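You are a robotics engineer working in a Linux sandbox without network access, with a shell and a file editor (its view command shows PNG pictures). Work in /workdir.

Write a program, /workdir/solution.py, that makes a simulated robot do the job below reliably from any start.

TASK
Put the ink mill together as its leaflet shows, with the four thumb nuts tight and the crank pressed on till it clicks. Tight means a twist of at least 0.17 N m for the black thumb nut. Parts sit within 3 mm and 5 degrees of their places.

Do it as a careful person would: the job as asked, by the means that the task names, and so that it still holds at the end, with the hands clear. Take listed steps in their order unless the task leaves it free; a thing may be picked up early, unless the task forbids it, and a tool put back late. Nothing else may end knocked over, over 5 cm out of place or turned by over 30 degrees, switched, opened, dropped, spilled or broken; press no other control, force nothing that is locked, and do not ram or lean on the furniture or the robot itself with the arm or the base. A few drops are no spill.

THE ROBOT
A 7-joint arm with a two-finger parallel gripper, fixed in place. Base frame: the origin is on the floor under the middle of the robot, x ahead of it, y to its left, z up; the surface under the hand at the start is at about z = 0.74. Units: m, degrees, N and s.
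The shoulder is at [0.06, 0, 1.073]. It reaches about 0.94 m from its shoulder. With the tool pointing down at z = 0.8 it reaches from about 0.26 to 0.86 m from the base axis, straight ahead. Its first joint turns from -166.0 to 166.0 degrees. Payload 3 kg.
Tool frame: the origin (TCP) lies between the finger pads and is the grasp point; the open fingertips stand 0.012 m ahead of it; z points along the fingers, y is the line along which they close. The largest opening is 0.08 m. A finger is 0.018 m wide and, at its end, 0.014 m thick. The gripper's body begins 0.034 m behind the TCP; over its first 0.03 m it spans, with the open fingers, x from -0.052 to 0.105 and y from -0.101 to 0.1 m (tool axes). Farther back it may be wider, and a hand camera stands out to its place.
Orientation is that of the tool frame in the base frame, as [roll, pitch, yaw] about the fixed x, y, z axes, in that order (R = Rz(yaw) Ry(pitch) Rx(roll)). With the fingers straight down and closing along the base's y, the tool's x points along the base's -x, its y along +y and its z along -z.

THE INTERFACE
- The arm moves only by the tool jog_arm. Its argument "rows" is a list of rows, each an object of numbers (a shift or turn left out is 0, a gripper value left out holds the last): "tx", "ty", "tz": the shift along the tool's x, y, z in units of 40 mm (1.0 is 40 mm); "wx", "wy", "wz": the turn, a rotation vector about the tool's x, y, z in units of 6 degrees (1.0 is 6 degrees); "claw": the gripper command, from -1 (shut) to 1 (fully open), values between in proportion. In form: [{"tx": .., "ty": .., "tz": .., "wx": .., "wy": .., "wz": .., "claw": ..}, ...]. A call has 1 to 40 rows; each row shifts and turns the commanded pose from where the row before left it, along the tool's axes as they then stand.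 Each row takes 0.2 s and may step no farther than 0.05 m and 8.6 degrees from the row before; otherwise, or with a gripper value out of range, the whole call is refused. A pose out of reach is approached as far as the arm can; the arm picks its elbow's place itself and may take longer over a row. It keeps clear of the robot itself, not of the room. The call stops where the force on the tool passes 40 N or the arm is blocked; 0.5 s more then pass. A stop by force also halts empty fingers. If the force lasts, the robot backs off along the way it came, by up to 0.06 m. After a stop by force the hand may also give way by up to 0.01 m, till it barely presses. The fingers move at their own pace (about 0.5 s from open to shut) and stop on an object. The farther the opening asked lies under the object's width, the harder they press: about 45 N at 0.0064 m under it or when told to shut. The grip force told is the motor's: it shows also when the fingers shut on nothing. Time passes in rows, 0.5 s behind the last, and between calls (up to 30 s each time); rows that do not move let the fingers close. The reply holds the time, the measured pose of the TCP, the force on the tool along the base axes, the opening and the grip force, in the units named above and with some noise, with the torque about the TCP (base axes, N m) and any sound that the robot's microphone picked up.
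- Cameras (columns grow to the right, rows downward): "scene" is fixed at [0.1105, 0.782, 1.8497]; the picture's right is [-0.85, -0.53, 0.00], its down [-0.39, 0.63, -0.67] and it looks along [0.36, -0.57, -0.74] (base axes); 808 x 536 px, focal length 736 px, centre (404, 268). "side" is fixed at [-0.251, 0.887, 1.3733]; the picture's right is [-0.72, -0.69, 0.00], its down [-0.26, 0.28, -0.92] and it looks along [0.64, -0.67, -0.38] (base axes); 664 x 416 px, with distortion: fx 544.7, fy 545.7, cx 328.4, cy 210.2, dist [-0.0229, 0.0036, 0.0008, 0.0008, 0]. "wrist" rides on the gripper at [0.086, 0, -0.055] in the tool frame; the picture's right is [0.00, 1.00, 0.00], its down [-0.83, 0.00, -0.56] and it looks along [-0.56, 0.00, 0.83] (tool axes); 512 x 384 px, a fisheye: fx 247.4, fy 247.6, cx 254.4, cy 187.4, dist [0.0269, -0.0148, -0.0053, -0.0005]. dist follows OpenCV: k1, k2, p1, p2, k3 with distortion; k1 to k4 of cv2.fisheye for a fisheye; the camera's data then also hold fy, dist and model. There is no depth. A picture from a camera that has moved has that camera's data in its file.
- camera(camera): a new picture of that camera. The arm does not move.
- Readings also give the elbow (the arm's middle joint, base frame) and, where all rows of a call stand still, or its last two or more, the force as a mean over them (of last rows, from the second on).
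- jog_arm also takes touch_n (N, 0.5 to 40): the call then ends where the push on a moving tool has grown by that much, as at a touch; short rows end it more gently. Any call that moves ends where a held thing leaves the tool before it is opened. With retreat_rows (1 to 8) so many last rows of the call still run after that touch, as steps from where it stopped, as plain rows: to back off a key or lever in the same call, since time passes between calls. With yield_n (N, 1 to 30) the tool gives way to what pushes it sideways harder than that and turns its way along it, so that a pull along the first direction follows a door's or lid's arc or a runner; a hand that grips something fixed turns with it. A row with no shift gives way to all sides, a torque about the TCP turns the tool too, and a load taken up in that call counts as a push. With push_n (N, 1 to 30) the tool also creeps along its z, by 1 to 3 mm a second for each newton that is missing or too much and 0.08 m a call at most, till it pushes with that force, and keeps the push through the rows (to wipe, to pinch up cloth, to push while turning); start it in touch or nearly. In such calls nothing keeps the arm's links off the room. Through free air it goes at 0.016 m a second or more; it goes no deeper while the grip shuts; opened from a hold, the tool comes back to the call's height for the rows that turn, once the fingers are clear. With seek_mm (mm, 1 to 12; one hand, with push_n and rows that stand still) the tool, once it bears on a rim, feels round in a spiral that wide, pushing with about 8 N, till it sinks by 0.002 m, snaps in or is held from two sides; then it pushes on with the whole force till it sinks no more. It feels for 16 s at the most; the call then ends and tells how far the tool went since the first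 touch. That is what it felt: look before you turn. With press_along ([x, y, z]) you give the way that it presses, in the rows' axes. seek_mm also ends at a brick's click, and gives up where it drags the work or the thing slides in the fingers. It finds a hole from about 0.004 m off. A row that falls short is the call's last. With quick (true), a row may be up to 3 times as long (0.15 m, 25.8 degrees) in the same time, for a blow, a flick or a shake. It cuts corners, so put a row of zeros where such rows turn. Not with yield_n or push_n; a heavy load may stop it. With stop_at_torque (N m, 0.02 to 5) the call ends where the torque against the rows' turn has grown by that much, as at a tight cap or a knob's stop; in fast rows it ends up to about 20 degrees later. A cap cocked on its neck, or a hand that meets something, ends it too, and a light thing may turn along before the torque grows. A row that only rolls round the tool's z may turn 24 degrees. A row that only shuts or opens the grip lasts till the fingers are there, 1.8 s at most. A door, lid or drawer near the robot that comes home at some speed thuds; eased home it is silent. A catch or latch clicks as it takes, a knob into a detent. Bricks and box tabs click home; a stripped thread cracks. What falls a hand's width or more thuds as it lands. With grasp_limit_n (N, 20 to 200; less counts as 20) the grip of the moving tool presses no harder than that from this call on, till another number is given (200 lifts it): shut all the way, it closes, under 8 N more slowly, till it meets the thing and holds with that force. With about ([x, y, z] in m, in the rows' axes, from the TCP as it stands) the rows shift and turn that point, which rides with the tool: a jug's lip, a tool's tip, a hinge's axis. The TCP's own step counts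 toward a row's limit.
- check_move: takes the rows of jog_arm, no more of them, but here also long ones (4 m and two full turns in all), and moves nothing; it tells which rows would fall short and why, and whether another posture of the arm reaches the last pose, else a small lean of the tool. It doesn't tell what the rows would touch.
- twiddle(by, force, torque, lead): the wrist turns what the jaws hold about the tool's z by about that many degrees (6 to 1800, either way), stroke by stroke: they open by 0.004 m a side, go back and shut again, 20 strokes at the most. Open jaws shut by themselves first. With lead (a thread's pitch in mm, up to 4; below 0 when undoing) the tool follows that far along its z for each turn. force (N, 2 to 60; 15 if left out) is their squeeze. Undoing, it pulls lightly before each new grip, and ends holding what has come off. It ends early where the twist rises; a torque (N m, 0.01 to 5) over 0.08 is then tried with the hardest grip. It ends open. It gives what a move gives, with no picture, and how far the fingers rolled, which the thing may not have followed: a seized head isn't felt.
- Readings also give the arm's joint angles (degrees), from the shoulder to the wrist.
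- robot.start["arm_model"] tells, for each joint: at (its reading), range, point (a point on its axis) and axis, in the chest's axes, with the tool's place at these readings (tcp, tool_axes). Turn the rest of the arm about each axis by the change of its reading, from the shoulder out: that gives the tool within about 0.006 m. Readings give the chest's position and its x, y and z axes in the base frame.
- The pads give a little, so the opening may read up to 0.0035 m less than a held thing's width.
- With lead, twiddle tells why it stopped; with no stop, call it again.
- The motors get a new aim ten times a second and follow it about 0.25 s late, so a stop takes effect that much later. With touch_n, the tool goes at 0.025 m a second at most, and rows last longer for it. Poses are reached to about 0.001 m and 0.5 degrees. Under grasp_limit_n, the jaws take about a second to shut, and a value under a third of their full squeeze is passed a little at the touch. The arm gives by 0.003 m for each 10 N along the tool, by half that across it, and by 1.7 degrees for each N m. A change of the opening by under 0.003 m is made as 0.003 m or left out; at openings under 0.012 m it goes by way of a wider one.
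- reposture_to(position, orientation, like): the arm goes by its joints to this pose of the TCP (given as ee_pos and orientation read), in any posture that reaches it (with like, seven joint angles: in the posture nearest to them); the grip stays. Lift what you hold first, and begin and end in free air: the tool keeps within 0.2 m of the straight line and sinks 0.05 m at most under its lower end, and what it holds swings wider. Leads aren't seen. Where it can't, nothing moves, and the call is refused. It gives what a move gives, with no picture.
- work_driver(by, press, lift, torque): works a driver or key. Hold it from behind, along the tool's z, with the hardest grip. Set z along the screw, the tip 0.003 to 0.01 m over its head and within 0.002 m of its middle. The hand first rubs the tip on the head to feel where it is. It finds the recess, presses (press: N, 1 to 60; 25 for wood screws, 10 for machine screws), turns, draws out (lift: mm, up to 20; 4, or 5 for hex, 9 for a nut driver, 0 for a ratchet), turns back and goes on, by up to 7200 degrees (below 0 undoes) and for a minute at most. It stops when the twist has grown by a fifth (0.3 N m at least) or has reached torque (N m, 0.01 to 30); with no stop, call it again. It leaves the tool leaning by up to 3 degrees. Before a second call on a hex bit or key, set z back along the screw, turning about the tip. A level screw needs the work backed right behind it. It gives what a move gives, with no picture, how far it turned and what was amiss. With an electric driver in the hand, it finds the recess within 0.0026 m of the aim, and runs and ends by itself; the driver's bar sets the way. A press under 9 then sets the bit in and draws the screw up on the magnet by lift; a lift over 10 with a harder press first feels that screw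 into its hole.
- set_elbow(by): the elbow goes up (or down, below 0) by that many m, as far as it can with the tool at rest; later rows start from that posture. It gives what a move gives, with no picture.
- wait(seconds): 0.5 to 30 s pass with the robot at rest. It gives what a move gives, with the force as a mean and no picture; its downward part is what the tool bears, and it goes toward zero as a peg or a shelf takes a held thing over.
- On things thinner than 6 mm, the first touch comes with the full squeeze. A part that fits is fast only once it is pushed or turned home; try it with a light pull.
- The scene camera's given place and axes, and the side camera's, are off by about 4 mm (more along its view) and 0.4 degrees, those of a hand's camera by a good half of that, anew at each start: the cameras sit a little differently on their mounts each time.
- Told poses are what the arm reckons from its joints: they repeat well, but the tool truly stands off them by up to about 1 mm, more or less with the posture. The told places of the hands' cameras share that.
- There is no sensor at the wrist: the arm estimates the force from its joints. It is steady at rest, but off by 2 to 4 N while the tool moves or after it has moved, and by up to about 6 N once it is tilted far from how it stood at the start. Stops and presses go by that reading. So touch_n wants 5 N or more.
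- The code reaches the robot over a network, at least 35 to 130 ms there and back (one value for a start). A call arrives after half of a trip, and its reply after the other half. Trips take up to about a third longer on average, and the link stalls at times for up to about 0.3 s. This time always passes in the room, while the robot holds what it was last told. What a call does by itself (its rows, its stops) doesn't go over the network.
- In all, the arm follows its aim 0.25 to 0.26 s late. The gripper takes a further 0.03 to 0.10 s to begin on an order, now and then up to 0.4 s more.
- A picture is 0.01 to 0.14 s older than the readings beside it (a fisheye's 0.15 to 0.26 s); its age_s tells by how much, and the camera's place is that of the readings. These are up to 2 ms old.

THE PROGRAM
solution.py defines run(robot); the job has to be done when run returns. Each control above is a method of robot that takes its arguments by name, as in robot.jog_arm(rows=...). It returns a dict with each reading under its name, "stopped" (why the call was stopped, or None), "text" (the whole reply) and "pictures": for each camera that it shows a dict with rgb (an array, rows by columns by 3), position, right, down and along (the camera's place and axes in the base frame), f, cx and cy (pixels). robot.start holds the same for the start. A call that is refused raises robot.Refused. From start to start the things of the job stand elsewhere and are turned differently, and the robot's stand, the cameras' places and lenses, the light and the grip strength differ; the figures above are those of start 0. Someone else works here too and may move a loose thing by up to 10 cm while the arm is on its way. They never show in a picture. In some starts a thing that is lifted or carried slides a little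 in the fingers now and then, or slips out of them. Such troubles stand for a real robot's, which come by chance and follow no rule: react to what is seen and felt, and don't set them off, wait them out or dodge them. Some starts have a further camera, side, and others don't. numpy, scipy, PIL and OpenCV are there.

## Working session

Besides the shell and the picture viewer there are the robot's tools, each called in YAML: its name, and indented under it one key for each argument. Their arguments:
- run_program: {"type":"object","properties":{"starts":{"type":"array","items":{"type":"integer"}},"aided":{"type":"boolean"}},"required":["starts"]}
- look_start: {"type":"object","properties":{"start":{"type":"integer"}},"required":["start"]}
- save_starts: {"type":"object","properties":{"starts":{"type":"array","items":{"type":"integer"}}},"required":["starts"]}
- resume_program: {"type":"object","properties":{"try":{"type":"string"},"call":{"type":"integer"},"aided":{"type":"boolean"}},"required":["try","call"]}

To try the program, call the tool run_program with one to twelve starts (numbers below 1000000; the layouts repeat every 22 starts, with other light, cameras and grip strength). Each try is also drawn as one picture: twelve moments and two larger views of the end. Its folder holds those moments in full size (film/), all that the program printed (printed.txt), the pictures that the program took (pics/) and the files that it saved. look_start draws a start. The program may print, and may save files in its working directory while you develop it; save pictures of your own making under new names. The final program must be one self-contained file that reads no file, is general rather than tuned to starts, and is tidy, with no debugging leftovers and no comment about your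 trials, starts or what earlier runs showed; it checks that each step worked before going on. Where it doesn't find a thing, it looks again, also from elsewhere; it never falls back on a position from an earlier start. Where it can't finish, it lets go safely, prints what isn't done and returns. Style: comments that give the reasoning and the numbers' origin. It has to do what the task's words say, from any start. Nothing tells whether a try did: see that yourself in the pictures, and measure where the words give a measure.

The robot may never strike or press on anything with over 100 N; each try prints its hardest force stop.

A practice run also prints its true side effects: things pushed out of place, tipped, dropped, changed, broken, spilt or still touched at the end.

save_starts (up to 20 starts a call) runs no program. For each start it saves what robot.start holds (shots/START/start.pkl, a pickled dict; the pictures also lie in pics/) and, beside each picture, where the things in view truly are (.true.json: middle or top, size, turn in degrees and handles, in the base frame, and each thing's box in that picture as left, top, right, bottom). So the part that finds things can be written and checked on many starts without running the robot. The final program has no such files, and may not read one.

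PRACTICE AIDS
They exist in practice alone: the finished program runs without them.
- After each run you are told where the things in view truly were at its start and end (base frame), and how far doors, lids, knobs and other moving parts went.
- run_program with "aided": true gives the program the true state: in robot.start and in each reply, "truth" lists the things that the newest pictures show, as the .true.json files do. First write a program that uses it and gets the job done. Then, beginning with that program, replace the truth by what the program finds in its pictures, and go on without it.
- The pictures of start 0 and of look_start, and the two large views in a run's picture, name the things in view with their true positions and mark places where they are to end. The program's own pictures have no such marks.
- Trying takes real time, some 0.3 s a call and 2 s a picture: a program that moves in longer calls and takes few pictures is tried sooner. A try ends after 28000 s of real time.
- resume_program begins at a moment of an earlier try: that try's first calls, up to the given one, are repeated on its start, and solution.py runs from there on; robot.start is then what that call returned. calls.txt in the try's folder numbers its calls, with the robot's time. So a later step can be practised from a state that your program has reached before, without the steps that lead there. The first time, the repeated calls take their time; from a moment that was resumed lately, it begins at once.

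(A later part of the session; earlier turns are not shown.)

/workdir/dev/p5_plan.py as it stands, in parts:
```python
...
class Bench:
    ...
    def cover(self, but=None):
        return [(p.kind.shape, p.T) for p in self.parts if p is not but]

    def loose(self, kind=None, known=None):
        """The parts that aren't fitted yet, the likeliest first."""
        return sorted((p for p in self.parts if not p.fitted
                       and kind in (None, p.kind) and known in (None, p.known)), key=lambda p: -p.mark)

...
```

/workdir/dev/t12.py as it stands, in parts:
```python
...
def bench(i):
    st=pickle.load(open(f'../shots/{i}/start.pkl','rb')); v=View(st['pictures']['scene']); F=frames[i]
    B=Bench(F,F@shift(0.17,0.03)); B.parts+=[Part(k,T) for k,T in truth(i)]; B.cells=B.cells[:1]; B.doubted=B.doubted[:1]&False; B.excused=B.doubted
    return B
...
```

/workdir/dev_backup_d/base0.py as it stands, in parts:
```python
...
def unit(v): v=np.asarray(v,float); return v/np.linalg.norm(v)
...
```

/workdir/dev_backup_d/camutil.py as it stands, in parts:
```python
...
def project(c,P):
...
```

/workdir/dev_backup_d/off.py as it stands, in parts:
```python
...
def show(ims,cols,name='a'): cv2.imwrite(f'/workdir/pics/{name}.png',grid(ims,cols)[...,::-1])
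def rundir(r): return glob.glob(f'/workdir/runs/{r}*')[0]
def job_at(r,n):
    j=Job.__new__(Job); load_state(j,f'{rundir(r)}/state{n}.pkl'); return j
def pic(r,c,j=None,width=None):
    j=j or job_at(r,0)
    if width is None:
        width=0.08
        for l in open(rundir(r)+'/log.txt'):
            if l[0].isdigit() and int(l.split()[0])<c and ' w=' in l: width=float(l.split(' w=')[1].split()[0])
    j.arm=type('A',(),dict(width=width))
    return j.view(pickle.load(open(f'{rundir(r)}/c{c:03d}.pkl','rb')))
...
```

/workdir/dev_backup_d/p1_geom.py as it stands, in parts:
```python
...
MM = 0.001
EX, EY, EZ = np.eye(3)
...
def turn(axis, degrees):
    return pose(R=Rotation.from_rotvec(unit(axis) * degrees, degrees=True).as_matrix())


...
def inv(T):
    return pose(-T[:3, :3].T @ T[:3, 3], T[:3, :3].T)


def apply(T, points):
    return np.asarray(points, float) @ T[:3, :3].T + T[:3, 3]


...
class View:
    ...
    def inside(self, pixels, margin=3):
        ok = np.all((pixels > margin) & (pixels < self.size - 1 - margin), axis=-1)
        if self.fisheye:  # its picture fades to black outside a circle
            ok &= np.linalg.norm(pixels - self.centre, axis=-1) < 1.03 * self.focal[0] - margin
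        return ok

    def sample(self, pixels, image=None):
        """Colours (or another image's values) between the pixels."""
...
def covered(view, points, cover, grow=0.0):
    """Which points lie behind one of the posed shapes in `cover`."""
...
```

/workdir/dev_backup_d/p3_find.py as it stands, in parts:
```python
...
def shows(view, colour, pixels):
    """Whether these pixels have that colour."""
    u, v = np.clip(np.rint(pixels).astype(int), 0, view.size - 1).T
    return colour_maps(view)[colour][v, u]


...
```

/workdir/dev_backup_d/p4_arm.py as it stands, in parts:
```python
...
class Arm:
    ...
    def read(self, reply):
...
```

```bash
cd /workdir && sed -n 290,550p dev/p6_job.py; cat dev/x_dev.py dev/off.py dev/build.py dev/inj_mill.py dev/om.py
```

```text
            # More freedom always fits a little better. But after a jam a slide is to be expected.
            note("or slid", mark, other, numbers(inv(view.tool) @ slid @ inv(self.hold.in_hand)), "SLID" * bool(other > max(mark + (0.04 if part.jams else 0.12), 0.5)))  #DEV
            if other > max(mark + (0.04 if part.jams else 0.12), 0.5):
                mark, T = other, slid
        note("in hand", self.arm.width, mark, numbers(inv(view.tool) @ T @ inv(self.hold.in_hand)))  #DEV
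        part.T, self.hold.in_hand = T, inv(view.tool) @ T
        sketch("held", view, [(part.kind.shape, T)], cover)  #DEV
        return mark > 0.5

    # ------------------------------------------------------------ putting it down

    def let_go(self, opening):
        """Opens and backs out along the fingers, since these may reach in under the part."""
        self.hold.part.T, self.hold = self.arm.T @ self.hold.in_hand, None
        self.arm.grip(opening)
        self.arm.move(self.arm.T @ shift(z=-0.045), 0.01)

    def put_down(self, plan):
        """Sets the held part on the table as planned, by feel."""
        part, arm = plan.part, self.arm
        self.go(raised(plan.goal @ inv(self.hold.in_hand), 0.03))
        self.check_hold(self.look())
        T = plan.goal @ inv(self.hold.in_hand)
        spare = apply(T, hand_shape(plan.opening).corners)[:, 2].min() - TABLE_Z
        arm.feel(raised(T, -min(spare, 0.004)), 0.003)
        self.check_grip()
        self.let_go(plan.opening)
        part.T, part.jams, part.failed = plan.rest, 0, []
        self.study(part)
        part.detours += part.kind.tilt(part.T) < 20

    def frame_in(self, view):
        """The frame's pose as this picture has it, which takes in the arm's own errors here."""
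        bench = self.bench
        T, support = fit(FRAME.shape, [view], bench.frame.T, NEARLY_THERE, NARROW,
                         bench.cover(bench.frame), pose(view.tool[:3, 3]))
        note("frame", support, numbers(inv(bench.frame.T) @ T))  #DEV
        return T if support > 0.4 else bench.frame.T

    def line_up(self, seat, goal):
        """Brings the held part before its seat. Gives the seat's pose as it is seen from there."""
        bench, place = self.bench, goal
        before = seat.before(bench.frame.T, seat.entry + LINE_UP)
        for _ in range(3):
            self.go(before @ place @ inv(self.hold.in_hand))
            view = self.look()
            clear = self.check_hold(view)
            place = self.frame_in(view) @ inv(bench.frame.T) @ goal
            if clear and alike(before @ place @ inv(self.hold.in_hand), self.arm.T, 3 * MM, 2):
                break
            if not (clear and bench.direct(seat, [self.hold])):
                self.hold.part.jams += 1
                raise Trouble("it has slid in the fingers")
        return place

    def ease_in(self, seat, place):
        """Moves the held part into its seat by feel. Tells whether it went as far as it should."""
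        arm, frame = self.arm, self.bench.frame.T
        way, home = frame[:3, :3] @ seat.way, place @ inv(self.hold.in_hand)

        def left():
            return way @ (home - arm.T)[:3, 3] / MM - seat.short

        mouth, arm.clicks = seat.before(frame, seat.entry + 2.5) @ home, 0
        if arm.feel(mouth) or left() < seat.entry - seat.short + 4.5:
            arm.settle(mouth)
            arm.feel(seat.before(frame, seat.short or -2) @ home, 0.003)
            note("felt", left(), numbers(inv(home) @ arm.T), arm.force)  #DEV
            self.check_grip()
            if left() > max(2, seat.proud + 1):
                arm.press(way, PRESS if seat.kind is CRANK else 8, seek_mm=3)
                note("sought", left(), numbers(inv(home) @ arm.T), arm.force)  #DEV
        self.check_grip()
        # A part that is in its narrow fit can't be far aside, and it sinks the last bit by itself.
        aside = np.linalg.norm(cross(way, (home - arm.T)[:3, 3]))
        return left() < max(seat.proud + 2, 3.5) and aside < 6 * MM

    def is_fast(self, seat):
        """Tries the held part with a light pull."""
        start = self.arm.T
        free = self.arm.feel(seat.before(self.bench.frame.T, 5) @ start, MM, 8)
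        self.arm.move(start, 0.002)
        self.check_grip()
        note("pulled", free)  #DEV
        return not free

    def click(self, seat):
        """Presses the crank home. Tells whether it was heard to click, or else holds against a pull."""
        for reach in (3, 2, 2):
            if not self.arm.clicks:
                self.arm.press(self.bench.frame.T[:3, :3] @ seat.way, PRESS, seek_mm=reach)
                self.check_grip()
        return self.arm.clicks > 0 or self.is_fast(seat)

    def screw(self, seat, place):
        """Runs the nut that is held on its stud down, stroke by stroke. Tells whether it holds."""
        arm, nut, opening = self.arm, self.hold.part, self.hold.width + 2 * RELEASE

        def over(spin, left):
            """The tool over the nut's hold while the nut has so many degrees left to go."""
            T = raised(place, NUT.holds[0][0][2] + (max(left, 0) / 360 + 0.5) * LEAD)
            return from_polar((*polar(T @ DOWN)[:3], 0, 0, spin))

        def free(spin):
            return self.bench.room(over(spin, 0), opening, nut) > 1.5 * MM

        def regrip(width):
            """Goes back for a new stroke, and follows the thread to half a stroke ahead of the nut."""
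            arm.grip(opening)
            arm.roll(polar(arm.T)[5] - first)
            arm.move(over(first, left - (first - last) / 2), 0.005)
            arm.grip(width)
            if arm.width < self.hold_width - 1.5 * MM:
                self.miss(nut, "it fell off its stud")

        def mean_twist(width):
            """Each move leaves the reading off by some 0.1 N m, so it is taken after many short ones."""
            regrip(width)
            twists = []
            for _ in range(20):
                arm.roll(min(5, (first - last) / 20))
                twists.append(arm.twist)
            note("twists", width, np.mean(twists[4:]), np.array(twists).round(2))  #DEV
            return np.mean(twists[4:])

        first = max(itertools.takewhile(free, range(0, 171, 10)), default=30)
        last = min(itertools.takewhile(free, range(0, -91, -10)), default=-30)
        # The thread is started before the nut is let go. It may sit off the tool's axis till then.
        stroke = np.arange(7, max(polar(arm.T)[5] - last, 10), 7)
        arm.follow([about(place[:3, 3], turn(EZ, -a)) @ arm.T for a in stroke])
        left = THREAD - stroke[-1]
        while left > 0:
            regrip(self.hold_width - 2 * MM)  # about 20 N
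            arm.roll(min(first - last, left), 20 if left > 0.15 * THREAD else 8)
            left -= first - last
        # With the hardest grip the pads slip well over the twist that is asked for, and before the
        # thread strips. The same stroke with open jaws tells what the reading is without a load.
        for _ in range(8):
            idle = mean_twist(opening)
            if mean_twist(0) - idle > TIGHT:
                return True
        print("A thumb nut may not be tight.")
        return self.is_fast(seat)

    def fasten(self, seat, place):
        if seat.kind is NUT:
            return self.screw(seat, place)
        return seat.kind is not CRANK or self.click(seat)

    def seated(self, part, seat, goal, views):
        """How much of the part these views show in or over its seat, and by how far it stands out."""
        bench, frame = self.bench, self.bench.frame.T
        for view in views:  # the part is judged against the frame in the same picture
            view.T = frame @ inv(self.frame_in(view)) @ view.T
        # The crank swings down on its axle once it is let go.
        spread, swings = (ON_AXLE, range(-90, 91, 30)) if part.kind is CRANK else (IN_SEAT, [None])
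        axes, found = pose(goal[:3, 3], frame[:3, :3]), []
        for mm, swing in itertools.product(np.arange(0, seat.entry + 4, 4), swings):
            T = seat.before(frame, mm) @ (goal if swing is None else axes @ turn(EY, swing))
            T, support = fit(part.kind.shape, views, T, spread, NARROW, bench.cover(part), axes)
            out = (frame[:3, :3] @ seat.way) @ (goal - T)[:3, 3]
            found.append((support - 0.1 * (out > SEATED), out, T))
        support, out, part.T = max(found, key=lambda f: f[0])
        note("seated", support, out / MM, part.kind.likeness(views[0], part.T, bench.cover(part)), numbers(inv(goal) @ part.T), "PROUD" * bool(out > SEATED))  #DEV
        sketch("in", views[0], [(part.kind.shape, part.T)], bench.cover(part))  #DEV
        return support, out

    def inspect(self, part, seat, goal):
        """Whether the part is seen to sit right down. A doubt is settled from two more sides."""
        support, out = self.seated(part, seat, goal, [self.look()])
        if (support < 0.6 or out > SEATED) and (views := self.look_from(self.bench.viewpoints(part))):
            support, out = self.seated(part, seat, goal, views)
        return support > 0.5 and out < SEATED

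    def put_in(self, seat, goal):
        """Puts the held part into its seat and checks it. One that sits badly is taken out again."""
        part, arm, frame = self.hold.part, self.arm, self.bench.frame.T
        place = self.line_up(seat, goal)
        home = self.ease_in(seat, place) and self.fasten(seat, place)
        while home:
            again = dataclasses.replace(self.hold, grip=arm.T, opening=self.hold.width + 2 * RELEASE)
            self.let_go(again.opening)
            if part.kind is CRANK:
                self.robot.wait(seconds=5)  # till it has stopped swinging
            part.faults += not (good := self.inspect(part, seat, goal))
            if good or part.faults > 3:
                if not good:
                    print(f"The {part.kind.name} feels home but doesn't look it.")
                part.fitted = True
                part.T = part.T if part.kind is CRANK else goal
                return
            self.go(raised(again.grip, HOVER), again.opening)
            self.seize(dataclasses.replace(again, in_hand=inv(again.grip) @ part.T))
            home = seat.proud > 0 and self.is_fast(seat) and self.fasten(seat, place)
        arm.move(seat.before(frame, seat.entry + 8) @ arm.T, 0.004)
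        part.jams += 1
        raise Trouble("it doesn't go in")

    def fill(self, seat):
        """Gets a part into the seat, by way of a better place on the table where that is needed."""
        bench, why = self.bench, "it took too many tries"
        for _ in range(TRIES):
            plan = None
            try:
                if not self.hold:
                    plan = self.choose(seat)
                    plan = self.approach(seat, plan)
                    self.seize(plan)
                    self.arm.move(raised(self.arm.T, 0.04), 0.012)
                    self.check_hold(self.look())
                part = self.hold.part
                if part.kind is seat.kind and part.jams < 2 and (
                        direct := bench.direct(seat, [self.hold])):
                    return self.put_in(seat, direct.goal)
                self.set_aside(seat)
            except (Trouble, self.robot.Refused) as trouble:
                note("TROUBLE", trouble)  #DEV
                why = trouble
                if plan and not self.hold:
                    plan.part.failed.append(plan.grip)
        raise Trouble(f"{seat.kind.name}: {why}")

    def set_aside(self, seat):
        """Puts the held part on a free spot, or else back where it was taken from."""
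        back = self.hold.goal if self.hold.rest is not None else self.hold.grip @ self.hold.in_hand
        self.put_down(self.bench.aside(seat, [self.hold])
                      or dataclasses.replace(self.hold, goal=back, rest=back))

    def withdraw(self, seat):
        """Puts down what is still held and takes the hand well clear of the mill."""
        with contextlib.suppress(Trouble, self.robot.Refused):
            if self.hold:
                self.set_aside(seat)
        with contextlib.suppress(Trouble, self.robot.Refused):
            if self.hold:  # it is lowered where it is, till it bears on something
                self.arm.feel(raised(self.arm.T, TABLE_Z + 0.015 - self.arm.T[2, 3]))
                self.let_go(self.hold.opening)
            if self.bench:
                self.go(from_polar((0.45, polar(self.arm.T)[1], TABLE_Z + 0.28, 0, 0, 0)), 0.08)


def run(robot):
    robot = Logged(robot)  #DEV
    job, steps = Job(robot), leaflet_steps()
    if experiment(job, steps):  #DEV
        return  #DEV
    try:
        if not restore(job, steps):  #DEV
            job.locate()  #UNDENT
        while steps:
            store(job, 19 - len(steps))  #DEV
            job.fill(steps[0])
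            steps.pop(0)
    except (Trouble, robot.Refused) as trouble:
        print(f"Stopped ({trouble}). Not fitted:", ", ".join(seat.kind.name for seat in steps))
    job.withdraw(steps[0] if steps else None)


import pickle,time,os,sys
np.set_printoptions(precision=2,suppress=True,linewidth=170)
_S=dict(calls=0,pic=0,f=None)
def _w(s):
    if _S['f'] is None: _S['f']=open('log.txt','w')
    _S['f'].write(s+'\n'); _S['f'].flush()
def _fmt(a):
    if isinstance(a,np.ndarray) and a.shape==(6,) and abs(a).max()<3.2: return '['+' '.join(f'{x:.1f}' for x in a[:3]*1000)+' | '+' '.join(f'{x:.1f}' for x in np.degrees(a[3:]))+']'
    if isinstance(a,np.ndarray): return '['+' '.join(f'{x:.3g}' for x in a.ravel())+']'
    if isinstance(a,(float,np.floating)): return f'{a:.3g}'
    if isinstance(a,(tuple,list)): return '('+' '.join(map(_fmt,a))+')'
    return str(a)
def note(*a): _w('# '+' '.join(map(_fmt,a)))
def sketch(tag,v,items,cover=()):
    sc=2; im=np.clip(cv2.resize(v.rgb,None,fx=sc,fy=sc,interpolation=cv2.INTER_CUBIC)*1.3,0,255).astype(np.uint8)
    for k,(sh,T) in enumerate(items):
        e=Edges(v,sh,T,2,[*v.cover,*cover,*items[:k]])
        if not len(e.points): continue
        for p,m,s in zip((v.project(apply(T,e.points))+0.5)*sc-0.5,e.misses(T),e.strength):
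            cv2.circle(im,(int(p[0]*16),int(p[1]*16)),8,(0,255,255) if abs(m)<1 and s>6 else (255,0,0),-1,cv2.LINE_AA,4)
    name=f"s{_S['calls']:03d}{tag}"
    cv2.imwrite(name+'.jpg',im[...,::-1]); _w('# picture '+name)
class Logged:
    def __init__(s,r): s.r=r; s.start=r.start; s.Refused=r.Refused
    def __getattr__(s,n):
        def f(**k):
            rep=getattr(s.r,n)(**k); _S['calls']+=1
            kk={a:(len(b) if a=='rows' else b) for a,b in k.items()}
            if n=='camera':
                _w(f"{_S['calls']} camera"); pickle.dump(rep['pictures'][k['camera']],open(f"c{_S['calls']:03d}.pkl",'wb'))
            elif 'ee_pos' in rep:
                extra=[l for l in rep['text'].split('\n') if l.split(':')[0] not in ('t','ee_pos','orientation','contact_force','wrist_torque','width','finger_force','joint angles','elbow','chest position','chest axes',"joints allow a turn about the tool's z of")]
                _w(f"{_S['calls']} {n} {_fmt(list(kk.items()))} t={rep['t']} p={rep['ee_pos']} F={rep['contact_force']} M={rep['wrist_torque']} w={rep['width']} g={rep['finger_force']} e={np.linalg.norm(rep['elbow']-posture(pose(rep['ee_pos'],Rotation.from_euler('xyz',rep['orientation'],degrees=True).as_matrix()))[0]):.2f} q={[round(x) for x in rep['joint angles']]} {' / '.join(extra)}")
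            else: _w(f"{_S['calls']} {n} {rep['text']}")
            return rep
        return f
_K={k.name:k for k in [*WANTED,FRAME,LEAFLET]}
class _P(pickle.Pickler):
    def persistent_id(s,o): return o.name if isinstance(o,Kind) else None
class _U(pickle.Unpickler):
    def persistent_load(s,n): return _K[n]
def store(job,n):
    b=job.bench; note('======== step',n,'call',_S['calls'],'cpu',time.process_time())
    d={k:v for k,v in vars(job).items() if k not in('robot','arm','bench','seats','hold','held','put_in')}
    bb={k:v for k,v in vars(b).items() if k not in('parts','frame','leaflet')}
    _P(open(f'state{n}.pkl','wb')).dump((n,_S['calls'],d,bb,[vars(p) for p in b.parts]))
def load_state(job,path):
    n,calls,d,bb,parts=_U(open(path,'rb')).load()
    vars(job).update(d); job.bench=b=Bench.__new__(Bench); vars(b).update(bb); b.parts=[Part(**p) for p in parts]; b.frame=b.parts[0]; b.leaflet=b.parts[1]; job.hold=None; job.tint=d.get('tint')
    return n,calls
def restore(job,steps):
    if job.robot.start['t']<0.5 or not RESUME: return False
    n,_S['calls']=load_state(job,RESUME)
    del steps[:n]
    return True
def experiment(job,steps): return False
import json,pickle,time,sys,glob,os
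exec(''.join(open(f'/workdir/dev/{f}').read() for f in ('p1_geom.py','p2_shapes.py','p3_find.py','p4_arm.py','p5_plan.py','p6_job.py','x_dev.py')))
def note(*a): print('#',*map(_fmt,a))
def sketch(*a): pass
def grid(ims,cols):
    ims=list(ims)
    while len(ims)%cols: ims.append(np.zeros_like(ims[0]))
    return np.vstack([np.hstack(ims[i:i+cols]) for i in range(0,len(ims),cols)])
def show(ims,cols,name='a'): cv2.imwrite(f'/workdir/pics/{name}.png',grid(ims,cols)[...,::-1])
def rundir(r): return glob.glob(f'/workdir/runs/{r}*')[0]
def job_at(r,n):
    j=Job.__new__(Job); load_state(j,f'{rundir(r)}/state{n}.pkl'); return j
def pic(r,c,j=None,width=None):
    j=j or job_at(r,0)
    if width is None:
        width=0.08
        for l in open(rundir(r)+'/log.txt'):
            if l[0].isdigit() and int(l.split()[0])<c and ' w=' in l: width=float(l.split(' w=')[1].split()[0])
    j.arm=type('A',(),dict(width=width))
    return j.view(pickle.load(open(f'{rundir(r)}/c{c:03d}.pkl','rb')))
def ortho(v,T,hx,hy,s=0.2,gain=1.8,tick=10):
    """plane z=0 of T; picture right=+x, up=+y; mm"""
    g=np.mgrid[-hx:hx:s,hy:-hy:-s].T; P=apply(T,np.dstack([g,0*g[...,0]])*MM)
    im=np.clip(v.sample(v.project(P),v.rgb.astype(np.float32))*gain,0,255).astype(np.uint8).copy()
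    for i in range(-int(hx/tick),int(hx/tick)+1):
        u=int(round((hx+i*tick)/s)); cv2.putText(im,str(i*tick),(u-8,10),0,0.33,(255,255,0),1)
        for j in range(-int(hy/tick),int(hy/tick)+1):
            w=int(round((hy-j*tick)/s)); cv2.circle(im,(u,w),1,(255,0,255) if i and j else (255,255,0),-1)
            if i==0: cv2.putText(im,str(j*tick),(0,w+3),0,0.33,(255,255,0),1)
    return im
def close(v,at,half,n=450,gain=1.5,items=(),cover=()):
    c=v.project(np.array(at)); r=half*v.focal[0]/np.linalg.norm(at-v.eye); k=n/2/r
    M=np.array([[k,0,n/2-k*c[0]],[0,k,n/2-k*c[1]]]); im=np.clip(cv2.warpAffine(v.rgb,M,(n,n),flags=cv2.INTER_CUBIC)*float(gain),0,255).astype(np.uint8)
    for sh,T in items:
        e=Edges(v,sh,T,2,[*v.cover,*cover])
        if not len(e.points): continue
        for p,m,s in zip(v.project(apply(T,e.points))*k+M[:,2],e.misses(T),e.strength):
            cv2.circle(im,(int(p[0]*16),int(p[1]*16)),10,(0,255,255) if abs(m)<1 and s>6 else (255,0,0),-1,cv2.LINE_AA,4)
    return im
KN=dict(dish=DISH,block=BLOCK,white=ROLLER,grey=DRIVE,bar=BAR,nut=NUT,hopper=HOPPER,guard=GUARD)
def truth(i):
    seen={}
    for c in ['scene','wrist','side']:
        for t in json.load(open(f'/workdir/shots/{i}/pics/000_{c}.true.json'))['things']: seen[tuple(t['centre'])]=t
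    out=[]
    for t in seen.values():
        k=t['name'].split()[-1]; x,y,z=t['centre']; a=t['yaw']
        if k=='roller':
            k=t['name'].split()[0]
            if k=='white': T=shift(x,y,.7637)@turn(EZ,a+180)@shift(0,-0.0065,0)
            else: T=shift(x,y,.7637)@turn(EZ,a)@shift(0,0.001,0)
        else: T=shift(x,y,.74)@turn(EZ,a+90)
        out.append((KN[k],T))
    return out
fmt=_fmt
import sys,re
parts=['p1_geom.py','p2_shapes.py','p3_find.py','p4_arm.py','p5_plan.py','p6_job.py']
s=''.join(open('/workdir/dev/'+f).read() for f in parts)
if sys.argv[1:]==['final']:
    s=''.join(l[4:].replace('  #UNDENT','') if '#UNDENT' in l else l for l in s.splitlines(True) if not l.rstrip().endswith('#DEV'))
else:
    extra=[open(a).read() for a in sys.argv[1:] if a.endswith('.py')]; sys.argv=[a for a in sys.argv if a==sys.argv[0] or not a.endswith('.py')]
    resume=f'/workdir/runs/{sys.argv[1]}/state{sys.argv[2]}.pkl' if sys.argv[1:] else None
    s+=open('/workdir/dev/x_dev.py').read()+f'RESUME={resume!r}\n'+''.join(extra)
    if resume or extra: s=s.replace('View(robot.start["pictures"]["wrist"]).told','(View(robot.start["pictures"]["wrist"]).told if "wrist" in robot.start["pictures"] else pose())')
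    if resume:
        ns={}; exec(s,ns); print('resume at call',ns['_U'](open(resume,'rb')).load()[1])
open('/workdir/solution.py','w').write(s); compile(s,'solution.py','exec')
def experiment(job, steps):
    job.locate(); store(job,0)
    rng=np.random.default_rng(int(abs(job.mount[0,3])*1e7))
    first=FIRST[rng.integers(len(FIRST))]; note('INJECT from',first)
    bench,arm=job.bench,job.arm
    state={}; line_up=Job.line_up
    def drop_first(self,seat,goal):
        part=job.hold.part
        if state['drop']:
            state['drop']=False
            T=seat.before(bench.frame.T,seat.entry+LINE_UP)@goal@inv(job.hold.in_hand)
            arm.raise_elbow(); poses=bench.route(arm.T,T,arm.width,job.hold)
            at=np.array([apply(inv(bench.frame.T),P[:3,3]) for P in poses])
            over=[k for k,p in enumerate(at) if abs(p[0])<0.085 and -0.075<p[1]<0.095] or [len(poses)-1]
            k=rng.choice(over); arm.follow(poses[:k+1]); arm.grip(min(0.08,arm.width+0.03)); arm.move(raised(arm.T,0.05)); arm.grip(0)
            note('INJECTED drop',part.kind.name,at[k]*1000)
            if VIEWS:
                job.hold,h=None,job.hold
                job.look_from(bench.above(bench.frame.T,ROUND)); arm.grip(0); job.hold=h
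            job.check_grip()
        return line_up(self,seat,goal)
    Job.line_up=drop_first
    for n,seat in enumerate(steps):
        store(job,n); state['drop']=n>=first and n not in SKIP
        try: job.fill(seat); note('DONE',n)
        except Trouble as t:
            print('FAILED',n,t); note('FAILED',n,t); job.withdraw(seat); break
    return True
FIRST=(1,10,10,12); SKIP=(7,8,9); VIEWS=True
TRIES=6
from off import *
import re
def samples(runs):
    out=[]
    for d in sorted(sum((glob.glob(f'/workdir/runs/{a}*') for a in runs),[])):
        L=open(d+'/log.txt').read().split('\n'); step=0
        for i,l in enumerate(L):
            m=re.match(r'# ======== step (\d+)',l)
            if m: step=int(m[1])
            if 'INJECTED' in l:
                cs=[]
                for x in L[i:]:
                    if 'MISS' in x: break
                    if x.endswith(' camera'): cs.append(int(x.split()[0]))
                out.append((d[14:],step,cs))
    return out
if __name__=='__main__':
    ims=[]
    for r,n,cs in samples(sys.argv[1:]):
        j=job_at(r,n); F=j.bench.frame.T
        im=close(pic(r,cs[1],j),apply(F,(0,0,0.05)),0.13,300,1.3); cv2.putText(im,f'{r[4:]} {n} {len(cs)}',(2,12),0,0.45,(255,255,0),1); ims.append(im)
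    show(ims,4)
```

```bash
cd /workdir/dev && python build.py && ls /workdir/runs | tail -30 && ls /workdir/shots | tr '\n' ' ' && ls /workdir/runs/026_start59 | head -80 | tr '\n' ' '
```

```text
024_start38
024_start45
024_start47
024_start49
024_start50
024_start51
025_start45
025_start47
025_start50
025_start51
026_start54
026_start55
026_start56
026_start57
026_start58
026_start59
026_start60
026_start61
026_start62
026_start63
026_start64
026_start65
027_start54
027_start55
027_start56
027_start57
027_start60
027_start61
027_start62
027_start65
0 1 10 11 12 13 14 15 16 17 18 19 2 3 4 47 5 51 6 7 8 9 c002.pkl c004.pkl c007.pkl c009.pkl c011.pkl c014.pkl c016.pkl c018.pkl c020.pkl c022.pkl c024.pkl c026.pkl c031.pkl c033.pkl c042.pkl c044.pkl c049.pkl c051.pkl c059.pkl c061.pkl c066.pkl c068.pkl c070.pkl c072.pkl c074.pkl c079.pkl c081.pkl c088.pkl c090.pkl c095.pkl c097.pkl c107.pkl c109.pkl c114.pkl c117.pkl c124.pkl c126.pkl c131.pkl c133.pkl c140.pkl c142.pkl c147.pkl c149.pkl c158.pkl c160.pkl c165.pkl c167.pkl c176.pkl c178.pkl c183.pkl c185.pkl c193.pkl c195.pkl c200.pkl c202.pkl c211.pkl c213.pkl c218.pkl c220.pkl c229.pkl c231.pkl c236.pkl c238.pkl c244.pkl c246.pkl c251.pkl c253.pkl c351.pkl c353.pkl c358.pkl c360.pkl c455.pkl c457.pkl c462.pkl c464.pkl c560.pkl c562.pkl c567.pkl c569.pkl c715.pkl 
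```

View /workdir/start0/pics/000_scene.png

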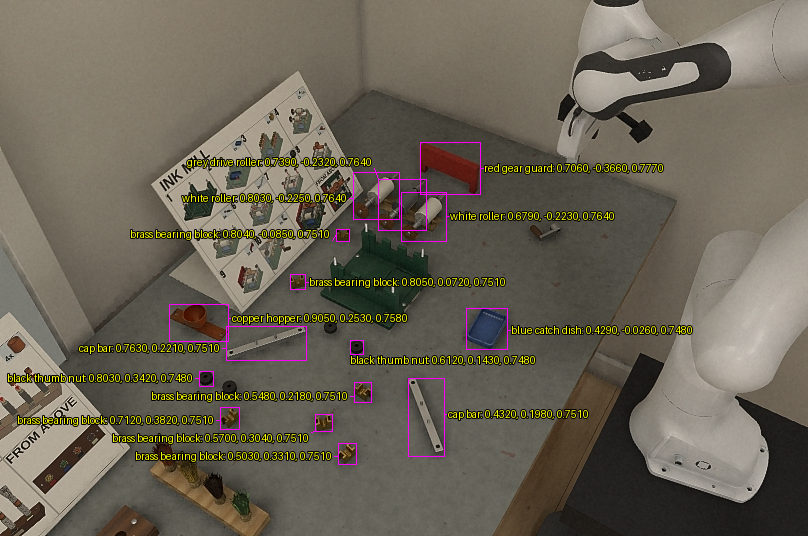

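```bash
cd /workdir/dev && cat > t.py <<'E'
from off import *
ims=[]
for r in ('026_start59','026_start55'):
    j=job_at(r,0); F=j.bench.frame.T
    cs=[int(l.split()[0]) for l in open(rundir(r)+'/log.txt') if l.strip().endswith(' camera')][:11]
    print(cs)
    for c in (cs[1],cs[5],cs[8],cs[9],cs[10]):
        v=pic(r,c,j)
        g=np.mgrid[-0.8:0.8:0.005,0.8:-0.8:-0.005].T; P=apply(F,np.dstack([g,0*g[...,0]]))
        px=v.project(P); im=np.clip(v.sample(px,v.rgb.astype(np.float32))*1.3,0,255).astype(np.uint8)*v.inside(px)[...,None]
        ims.append(im.astype(np.uint8))
show(ims,5)
E
python t.py; grep -n "found cap bar\|studied\|stopped\|force" ../runs/027_start60/log.txt | tail -30 | cut -c1-260
```

```text
[2, 4, 7, 9, 11, 14, 16, 18, 20, 22, 24]
[2, 4, 6, 8, 10, 12, 14, 16, 18, 20, 22]
644:# found cap bar 0.553 [-0.0448 -0.566 0.00973] 40.2
645:# found cap bar 0.271 [-0.574 0.118 0.00711] 90
653:# studied cap bar 0.19 40.2 [0.0633 0.642 0.764]
681:# found cap bar 0.447 [-0.179 -0.558 0.00746] 90
694:# found cap bar 0.55 [-0.079 -0.576 0.0074] 90
695:# found cap bar 0.269 [-0.556 0.14 0.00709] 90
700:424 jog_arm ((rows 15)) t=904.2 p=[-0.062, -0.7908, 0.8823] F=[3.1, 3.5, -2.2] M=[-0.34, 0.13, -0.33] w=0.08 g=0.0 e=0.01 q=[-93, 60, -10, 53, 9, 64, -22] stops so far: 3, the hardest at 101 N / stopped in row 14: the force on the tool passed its limit at 
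704:428 jog_arm ((rows 18)) t=913.6 p=[-0.0622, -0.7838, 0.8868] F=[2.1, 4.9, -1.2] M=[-0.42, -0.01, -0.29] w=0.08 g=0.0 e=0.01 q=[-94, 61, -10, 50, 8, 69, -24] stops so far: 4, the hardest at 101 N / stopped in row 17: the force on the tool passed its limit a
710:# studied cap bar 0.24 90 [2.87e-12 1 7.76e-12]
738:# found cap bar 0.381 [-0.184 -0.575 0.000677] 0
739:# found cap bar 0.233 [-0.265 -0.559 0.00529] 10.4
752:# found cap bar 0.561 [-0.0727 -0.578 0.0074] 90
753:# found cap bar 0.277 [-0.563 0.139 0.000283] 0
756:471 jog_arm ((rows 24)) t=989.8 p=[-0.0614, -0.7733, 0.8872] F=[1.7, 3.9, -1.6] M=[-0.26, -0.01, -0.28] w=0.08 g=0.0 e=0.02 q=[-92, 57, -13, 58, 12, 66, -53] stops so far: 5, the hardest at 101 N / stopped in row 17: the force on the tool passed its limit 
760:475 jog_arm ((rows 23)) t=1000.6 p=[-0.0737, -0.7692, 0.888] F=[1.5, 1.5, -0.7] M=[-0.07, 0.06, 0.02] w=0.08 g=0.1 e=0.00 q=[-98, 56, -2, 59, 2, 64, -84] stops so far: 6, the hardest at 101 N / stopped in row 20: the force on the tool passed its limit at 5
766:# studied cap bar 0.254 90 [3.15e-12 1 -2.73e-12]
796:# found cap bar 0.523 [-0.171 -0.557 0.00745] 90
797:# found cap bar 0.384 [-0.181 -0.582 0.00748] 90
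810:# found cap bar 0.571 [-0.0716 -0.577 0.00739] 90
811:# found cap bar 0.291 [-0.557 0.142 0.00717] 90
816:520 jog_arm ((rows 24)) t=1081.2 p=[-0.062, -0.7736, 0.8869] F=[1.1, 3.4, -1.5] M=[-0.07, -0.06, -0.09] w=0.08 g=0.1 e=0.00 q=[-98, 56, -1, 59, 1, 64, -51] stops so far: 7, the hardest at 101 N / stopped in row 17: the force on the tool passed its limit at
820:524 jog_arm ((rows 23)) t=1091.8 p=[-0.0733, -0.7648, 0.8893] F=[1.0, 2.2, -1.1] M=[-0.14, -0.1, -0.11] w=0.08 g=0.0 e=0.01 q=[-103, 56, 6, 60, -6, 66, -77] stops so far: 8, the hardest at 101 N / stopped in row 20: the force on the tool passed its limit a
826:# studied cap bar 0.2 90 [-1.3e-12 1 -3.28e-12]
856:# found cap bar 0.391 [-0.173 -0.577 0.00747] 90
857:# found cap bar 0.38 [-0.182 -0.553 0.00746] 90
870:# found cap bar 0.55 [-0.0707 -0.579 0.0074] 90
871:# found cap bar 0.282 [-0.562 0.137 0.000693] 0
874:568 jog_arm ((rows 24)) t=1169.5 p=[-0.0609, -0.7752, 0.887] F=[1.0, 2.0, -0.4] M=[-0.18, -0.09, -0.13] w=0.08 g=0.1 e=0.03 q=[-89, 57, -17, 60, 16, 63, -53] stops so far: 9, the hardest at 101 N / stopped in row 17: the force on the tool passed its limit 
878:572 jog_arm ((rows 23)) t=1180.4 p=[-0.0711, -0.7692, 0.8884] F=[0.2, 1.1, -1.5] M=[-0.12, -0.18, -0.02] w=0.08 g=0.0 e=0.01 q=[-96, 56, -6, 60, 5, 64, -81] stops so far: 10, the hardest at 101 N / stopped in row 20: the force on the tool passed its limit 
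884:# studied cap bar 0.242 88.5 [-0.0158 1 0.0267]
```

View /workdir/pics/a.png

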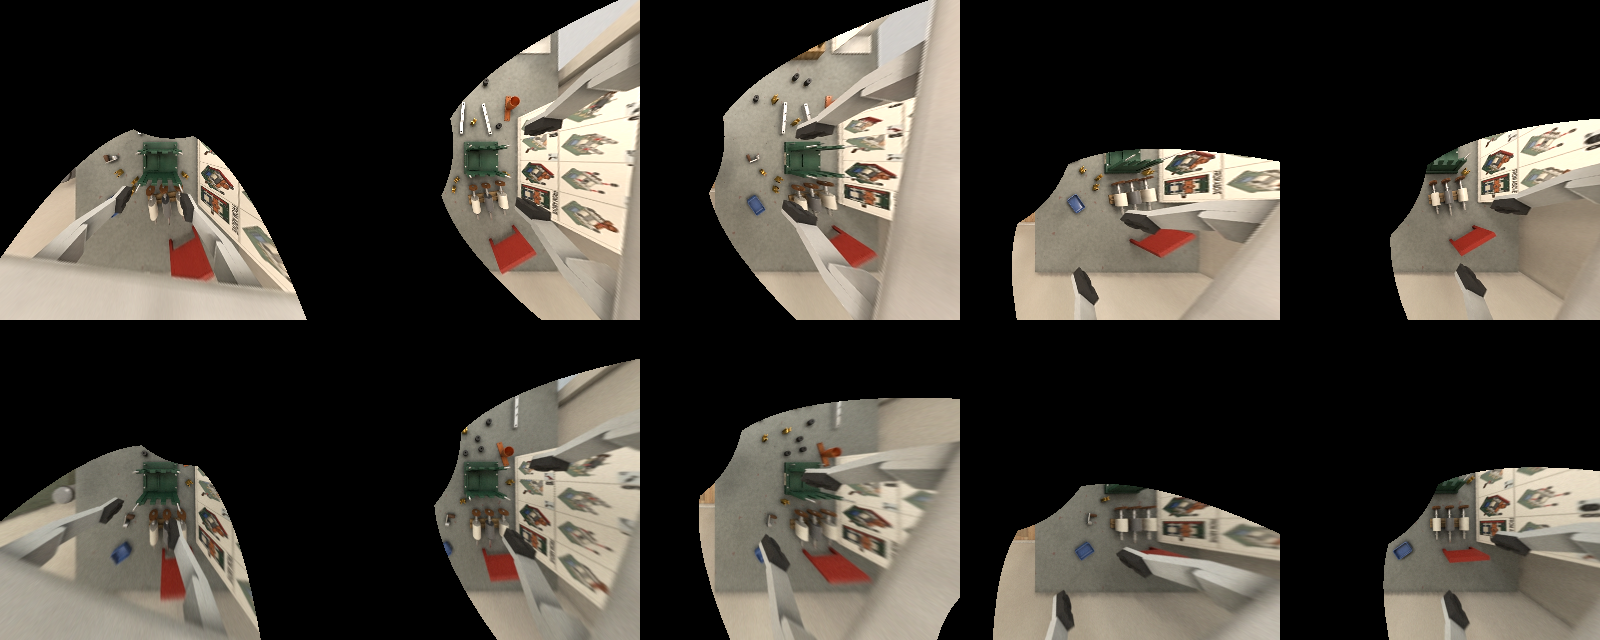

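```bash
cd /workdir/dev && cat > t.py <<'E'
from off import *
def note(*a): pass
def profile(views,frame,cover,yaw):
    far=np.arange(0.25,0.8,0.005)
    points=apply(frame@turn(EZ,yaw),np.stack(np.meshgrid(far,np.arange(-0.6,0.6,0.01),0,indexing='ij'),-1)[:,:,0])
    total=np.zeros((len(far)-4,points.shape[1],2)); count=np.zeros(total.shape[:2])
    for v in views:
        px=v.project(points); flat=points.reshape(-1,3)
        ok=v.inside(px)&(shows(v,'open',px.reshape(-1,2))&~covered(v,flat,cover,5*MM)).reshape(px.shape[:2])&(unit(points-v.eye)[...,2]<-0.35)
        c=np.log(np.maximum(v.sample(px),0)+1); t=c[...,::2]-c[...,1:2]-v.tint
        off=np.linalg.norm(t,axis=-1)
        both=ok[4:]&ok[:-4]
        total[...,0]+=both*(off[:-4]<0.05)*(np.linalg.norm(t[4:]-t[:-4],axis=-1)>0.04); count+=both
    s=(total[...,0]/np.maximum(count,1)).sum(1)*0.01
    return far[2:-2],s,(count>0).sum(1)*0.01
for d in sorted(glob.glob('/workdir/runs/026*')+glob.glob('/workdir/runs/022*')):
    r=d[14:]; j=job_at(r,0); F=j.bench.frame.T
    L=open(d+'/log.txt').read().split('======== step 0')[0].split('\n')
    cs=[int(l.split()[0]) for l in L if l.strip().endswith(' camera')][-10:]
    vs=[pic(r,c,j) for c in cs]; out=[]
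    for yaw in (0,-90,90):
        f,s,n=profile(vs,F,j.bench.cover(),yaw); k=s.argmax(); s2=np.where(abs(f-f[k])>0.025,s,0); k2=s2.argmax()
        out.append(f'{f[k]:.3f} {s[k]:.2f}/{n[k]:.2f} ({f[k2]:.3f} {s2[k2]:.2f})')
    P=np.array([apply(inv(F),p.T[:3,3]) for p in j.bench.loose()])
    print(r,' | '.join(out),P.min(0)[:2],P.max(0)[:2])
E
time python t.py
```

```text
022_start20 0.385 0.42/0.58 (0.305 0.02) | 0.560 0.36/1.14 (0.320 0.08) | 0.500 0.29/0.92 (0.615 0.12) [-0.28 -0.38] [0.14 0.45]
022_start21 0.390 0.42/0.56 (0.355 0.09) | 0.560 0.44/1.13 (0.320 0.14) | 0.495 0.24/0.86 (0.615 0.14) [-0.25 -0.38] [0.18 0.47]
022_start44 0.390 0.52/0.68 (0.350 0.02) | 0.560 0.42/1.03 (0.330 0.09) | 0.495 0.27/1.07 (0.520 0.21) [-0.25 -0.35] [0.24 0.4 ]
022_start45 0.390 0.50/0.70 (0.305 0.04) | 0.560 0.42/1.06 (0.330 0.06) | 0.500 0.29/1.05 (0.605 0.12) [-0.43 -0.38] [0.15 0.42]
022_start46 0.390 0.52/0.68 (0.430 0.02) | 0.560 0.41/1.01 (0.340 0.03) | 0.505 0.27/1.13 (0.620 0.15) [-0.43 -0.33] [0.15 0.42]
022_start47 0.390 0.38/0.76 (0.305 0.02) | 0.560 0.36/1.08 (0.320 0.10) | 0.495 0.22/1.01 (0.600 0.12) [-0.24 -0.39] [0.09 0.4 ]
022_start48 0.390 0.41/0.61 (0.305 0.02) | 0.560 0.24/1.14 (0.355 0.07) | 0.500 0.28/1.02 (0.585 0.13) [-0.29 -0.35] [0.21 0.45]
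022_start49 0.385 0.47/0.66 (0.305 0.02) | 0.555 0.20/1.10 (0.320 0.10) | 0.495 0.27/1.02 (0.520 0.17) [-0.21 -0.34] [0.14 0.41]
022_start50 0.385 0.45/0.63 (0.310 0.16) | 0.560 0.41/1.10 (0.530 0.19) | 0.500 0.30/0.99 (0.525 0.17) [-0.28 -0.33] [0.11 0.47]
022_start51 0.385 0.28/0.70 (0.455 0.10) | 0.560 0.32/0.86 (0.355 0.02) | 0.500 0.28/1.00 (0.585 0.12) [-0.23 -0.37] [0.19 0.45]
022_start52 0.390 0.39/0.55 (0.305 0.02) | 0.560 0.43/1.13 (0.320 0.04) | 0.495 0.28/0.94 (0.585 0.12) [-0.26 -0.37] [0.13 0.38]
022_start53 0.390 0.40/0.68 (0.455 0.02) | 0.560 0.26/1.02 (0.330 0.09) | 0.495 0.28/1.07 (0.520 0.21) [-0.32 -0.39] [0.17 0.42]
026_start54 0.385 0.42/0.68 (0.300 0.18) | 0.560 0.49/1.01 (0.525 0.21) | 0.505 0.29/1.09 (0.615 0.17) [-0.25 -0.33] [0.16 0.45]
026_start55 0.385 0.35/0.61 (0.320 0.04) | 0.560 0.33/1.13 (0.350 0.07) | 0.495 0.27/0.91 (0.615 0.10) [-0.26 -0.34] [0.17 0.38]
026_start56 0.385 0.43/0.58 (0.305 0.01) | 0.560 0.49/1.01 (0.355 0.03) | 0.505 0.27/1.11 (0.620 0.18) [-0.26 -0.38] [0.18 0.4 ]
026_start57 0.385 0.42/0.67 (0.305 0.10) | 0.560 0.35/1.11 (0.325 0.11) | 0.505 0.29/1.03 (0.600 0.10) [-0.25 -0.37] [0.13 0.37]
026_start58 0.390 0.42/0.70 (0.365 0.04) | 0.560 0.52/1.03 (0.335 0.07) | 0.500 0.27/1.06 (0.525 0.11) [-0.3  -0.37] [0.15 0.38]
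026_start59 0.390 0.58/0.70 (0.435 0.02) | 0.560 0.50/1.06 (0.330 0.09) | 0.505 0.27/1.04 (0.585 0.10) [-0.43 -0.37] [0.13 0.4 ]
026_start60 0.390 0.52/0.66 (0.310 0.02) | 0.560 0.42/1.12 (0.355 0.02) | 0.495 0.26/0.99 (0.615 0.10) [-0.25 -0.37] [0.16 0.45]
026_start61 0.390 0.60/0.72 (0.430 0.02) | 0.560 0.48/1.07 (0.325 0.07) | 0.500 0.28/1.00 (0.600 0.10) [-0.25 -0.35] [0.15 0.41]
026_start62 0.390 0.49/0.65 (0.315 0.02) | 0.560 0.52/1.14 (0.330 0.03) | 0.490 0.28/0.96 (0.520 0.13) [-0.35 -0.45] [0.17 0.39]
026_start63 0.385 0.41/0.70 (0.345 0.04) | 0.555 0.50/1.04 (0.335 0.05) | 0.505 0.29/1.05 (0.590 0.13) [-0.28 -0.37] [0.12 0.39]
026_start64 0.385 0.26/0.57 (0.315 0.05) | 0.560 0.27/1.13 (0.315 0.09) | 0.490 0.29/0.91 (0.520 0.14) [-0.28 -0.38] [0.14 0.45]
026_start65 0.390 0.43/0.56 (0.440 0.03) | 0.560 0.43/1.14 (0.315 0.05) | 0.500 0.29/0.93 (0.600 0.10) [-0.25 -0.38] [0.18 0.38]
real	0m15.612s
user	0m30.256s
sys	0m0.221s
```

```bash
cd /workdir/dev && cat > t.py <<'E'
from off import *
def note(*a): pass
def profile(views,frame,cover,yaw):
    grid=np.mgrid[0.25:0.8:0.005,-0.6:0.6:0.01,0:1].T[0]
    points=apply(frame@turn(EZ,yaw),grid)
    table,ends=np.zeros((2,grid.shape[1]-4))
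    for v in views:
        px=v.project(points); flat=points.reshape(-1,3)
        ok=v.inside(px)&~covered(v,flat,[*cover,*v.cover],5*MM).reshape(px.shape[:2])&(unit(points-v.eye)[...,2]<-0.35)
        c=np.log(np.maximum(v.sample(px),0)+1); t=c[...,::2]-c[...,1:2]-v.tint
        near=ok[:,4:]&ok[:,:-4]&(np.linalg.norm(t[:,:-4],axis=-1)<0.05)
        table+=near.sum(0); ends+=(near&(np.linalg.norm(t[:,4:]-t[:,:-4],axis=-1)>0.04)).sum(0)
    return grid[0,2:-2,0],ends/(table+20),table
for d in sorted(glob.glob('/workdir/runs/026*')+glob.glob('/workdir/runs/022*')+glob.glob('/workdir/runs/020*')):
    r=d[14:]; j=job_at(r,0); F=j.bench.frame.T
    if j.tint is None: continue
    L=open(d+'/log.txt').read().split('======== step 0')[0].split('\n')
    cs=[int(l.split()[0]) for l in L if l.strip().endswith(' camera')][-10:]
    vs=[pic(r,c,j) for c in cs]; out=[]
    for yaw in (0,-90,90,180):
        f,s,n=profile(vs,F,j.bench.cover(),yaw); k=s.argmax(); s2=np.where(abs(f-f[k])>0.025,s,0); k2=s2.argmax()
        out.append(f'{f[k]:.3f} {s[k]:.2f}/{n[k]:3.0f} ({f[k2]:.3f} {s2[k2]:.2f})')
    print(r,' | '.join(out))
E
time python t.py
```

```text
020_start25 0.390 0.57/ 57 (0.435 0.10) | 0.560 0.36/143 (0.320 0.06) | 0.500 0.30/103 (0.585 0.15) | 0.430 0.83/128 (0.490 0.05)
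020_start28 0.385 0.50/ 66 (0.425 0.08) | 0.560 0.31/165 (0.355 0.06) | 0.505 0.26/117 (0.605 0.19) | 0.425 0.77/132 (0.465 0.10)
020_start30 0.390 0.63/ 66 (0.435 0.09) | 0.560 0.43/147 (0.315 0.09) | 0.495 0.28/ 93 (0.615 0.11) | 0.425 0.79/135 (0.455 0.04)
020_start31 0.390 0.38/ 66 (0.345 0.10) | 0.555 0.51/131 (0.330 0.12) | 0.500 0.36/175 (0.525 0.31) | 0.425 0.72/101 (0.460 0.12)
020_start33 0.390 0.67/ 76 (0.440 0.09) | 0.560 0.39/154 (0.350 0.07) | 0.490 0.31/ 98 (0.585 0.15) | 0.430 0.82/134 (0.460 0.15)
020_start35 0.390 0.63/ 77 (0.440 0.08) | 0.560 0.28/168 (0.320 0.04) | 0.500 0.30/124 (0.615 0.18) | 0.430 0.76/128 (0.455 0.10)
020_start36 0.390 0.65/ 57 (0.460 0.07) | 0.560 0.44/121 (0.370 0.07) | 0.500 0.38/166 (0.525 0.25) | 0.425 0.80/113 (0.325 0.04)
020_start37 0.385 0.66/ 65 (0.415 0.14) | 0.560 0.51/133 (0.530 0.13) | 0.520 0.40/ 83 (0.495 0.34) | 0.425 0.82/ 89 (0.465 0.25)
020_start38 0.390 0.44/ 77 (0.425 0.12) | 0.560 0.47/139 (0.370 0.09) | 0.505 0.30/106 (0.605 0.15) | 0.425 0.83/131 (0.455 0.16)
020_start39 0.390 0.57/ 69 (0.435 0.08) | 0.560 0.30/155 (0.330 0.05) | 0.500 0.30/125 (0.600 0.16) | 0.425 0.76/120 (0.460 0.07)
020_start40 0.390 0.58/ 53 (0.465 0.07) | 0.560 0.27/150 (0.320 0.04) | 0.505 0.26/ 78 (0.615 0.13) | 0.425 0.84/134 (0.455 0.07)
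020_start41 0.390 0.64/ 72 (0.440 0.06) | 0.560 0.50/135 (0.330 0.03) | 0.510 0.42/131 (0.615 0.29) | 0.425 0.72/102 (0.460 0.23)
022_start20 0.385 0.59/ 63 (0.430 0.11) | 0.560 0.38/137 (0.380 0.08) | 0.500 0.26/ 78 (0.615 0.12) | 0.425 0.81/124 (0.455 0.07)
022_start21 0.395 0.62/ 62 (0.350 0.10) | 0.560 0.43/139 (0.335 0.13) | 0.495 0.32/ 86 (0.615 0.14) | 0.425 0.77/135 (0.465 0.08)
022_start44 0.390 0.62/ 64 (0.455 0.07) | 0.560 0.39/141 (0.330 0.04) | 0.520 0.41/ 88 (0.495 0.33) | 0.425 0.69/ 90 (0.295 0.03)
022_start45 0.390 0.63/ 70 (0.465 0.07) | 0.560 0.40/131 (0.350 0.05) | 0.500 0.35/143 (0.605 0.21) | 0.425 0.77/ 73 (0.380 0.03)
022_start46 0.390 0.66/ 76 (0.430 0.07) | 0.560 0.42/ 88 (0.315 0.02) | 0.505 0.31/176 (0.615 0.17) | 0.425 0.78/ 97 (0.460 0.06)
022_start47 0.390 0.33/ 64 (0.455 0.08) | 0.560 0.34/133 (0.320 0.06) | 0.495 0.31/104 (0.610 0.14) | 0.430 0.82/116 (0.475 0.17)
022_start48 0.390 0.61/ 73 (0.440 0.10) | 0.560 0.27/155 (0.350 0.08) | 0.505 0.28/ 86 (0.585 0.21) | 0.425 0.83/127 (0.465 0.12)
022_start49 0.385 0.62/ 74 (0.435 0.08) | 0.555 0.16/169 (0.320 0.06) | 0.505 0.30/116 (0.615 0.23) | 0.425 0.78/125 (0.455 0.06)
022_start50 0.385 0.64/ 57 (0.345 0.21) | 0.560 0.48/145 (0.380 0.22) | 0.505 0.35/102 (0.615 0.23) | 0.430 0.80/120 (0.375 0.14)
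022_start51 0.390 0.42/ 94 (0.440 0.15) | 0.560 0.33/137 (0.355 0.05) | 0.500 0.29/105 (0.585 0.16) | 0.425 0.78/127 (0.465 0.09)
022_start52 0.390 0.56/ 69 (0.435 0.09) | 0.560 0.43/147 (0.320 0.03) | 0.490 0.29/100 (0.585 0.19) | 0.425 0.82/137 (0.455 0.12)
022_start53 0.390 0.56/ 60 (0.455 0.07) | 0.560 0.22/134 (0.330 0.06) | 0.520 0.42/ 89 (0.495 0.35) | 0.425 0.79/113 (0.290 0.02)
026_start54 0.390 0.63/ 51 (0.355 0.24) | 0.560 0.56/ 69 (0.410 0.29) | 0.505 0.33/142 (0.530 0.27) | 0.430 0.78/ 95 (0.345 0.13)
026_start55 0.385 0.65/ 75 (0.430 0.10) | 0.560 0.36/139 (0.350 0.08) | 0.505 0.27/ 76 (0.620 0.11) | 0.425 0.81/127 (0.455 0.08)
026_start56 0.390 0.64/ 52 (0.415 0.05) | 0.560 0.52/ 86 (0.385 0.02) | 0.520 0.33/116 (0.495 0.32) | 0.425 0.84/131 (0.295 0.02)
026_start57 0.385 0.63/ 73 (0.425 0.11) | 0.560 0.36/157 (0.535 0.07) | 0.505 0.34/120 (0.600 0.21) | 0.425 0.82/137 (0.460 0.10)
026_start58 0.385 0.46/ 71 (0.425 0.04) | 0.560 0.54/122 (0.365 0.08) | 0.500 0.35/178 (0.610 0.20) | 0.425 0.77/113 (0.375 0.05)
026_start59 0.390 0.67/ 75 (0.460 0.07) | 0.560 0.50/137 (0.330 0.04) | 0.505 0.33/133 (0.585 0.19) | 0.425 0.76/ 70 (0.320 0.02)
026_start60 0.390 0.66/ 80 (0.415 0.07) | 0.560 0.43/137 (0.375 0.03) | 0.505 0.24/115 (0.615 0.17) | 0.425 0.85/130 (0.455 0.08)
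026_start61 0.390 0.65/ 78 (0.430 0.10) | 0.560 0.50/145 (0.355 0.03) | 0.500 0.29/119 (0.600 0.16) | 0.425 0.81/120 (0.455 0.07)
026_start62 0.390 0.58/ 63 (0.440 0.09) | 0.560 0.55/152 (0.525 0.05) | 0.490 0.33/ 87 (0.585 0.15) | 0.425 0.85/124 (0.455 0.09)
026_start63 0.385 0.51/ 69 (0.425 0.06) | 0.555 0.51/128 (0.350 0.03) | 0.505 0.39/170 (0.590 0.24) | 0.425 0.75/118 (0.295 0.02)
026_start64 0.385 0.47/ 56 (0.410 0.10) | 0.560 0.32/131 (0.315 0.07) | 0.490 0.29/ 90 (0.520 0.18) | 0.430 0.76/131 (0.455 0.10)
026_start65 0.390 0.65/ 63 (0.430 0.12) | 0.560 0.46/133 (0.315 0.05) | 0.495 0.31/ 82 (0.600 0.13) | 0.425 0.85/124 (0.500 0.05)
real	0m20.544s
user	0m39.877s
sys	0m0.271s
```

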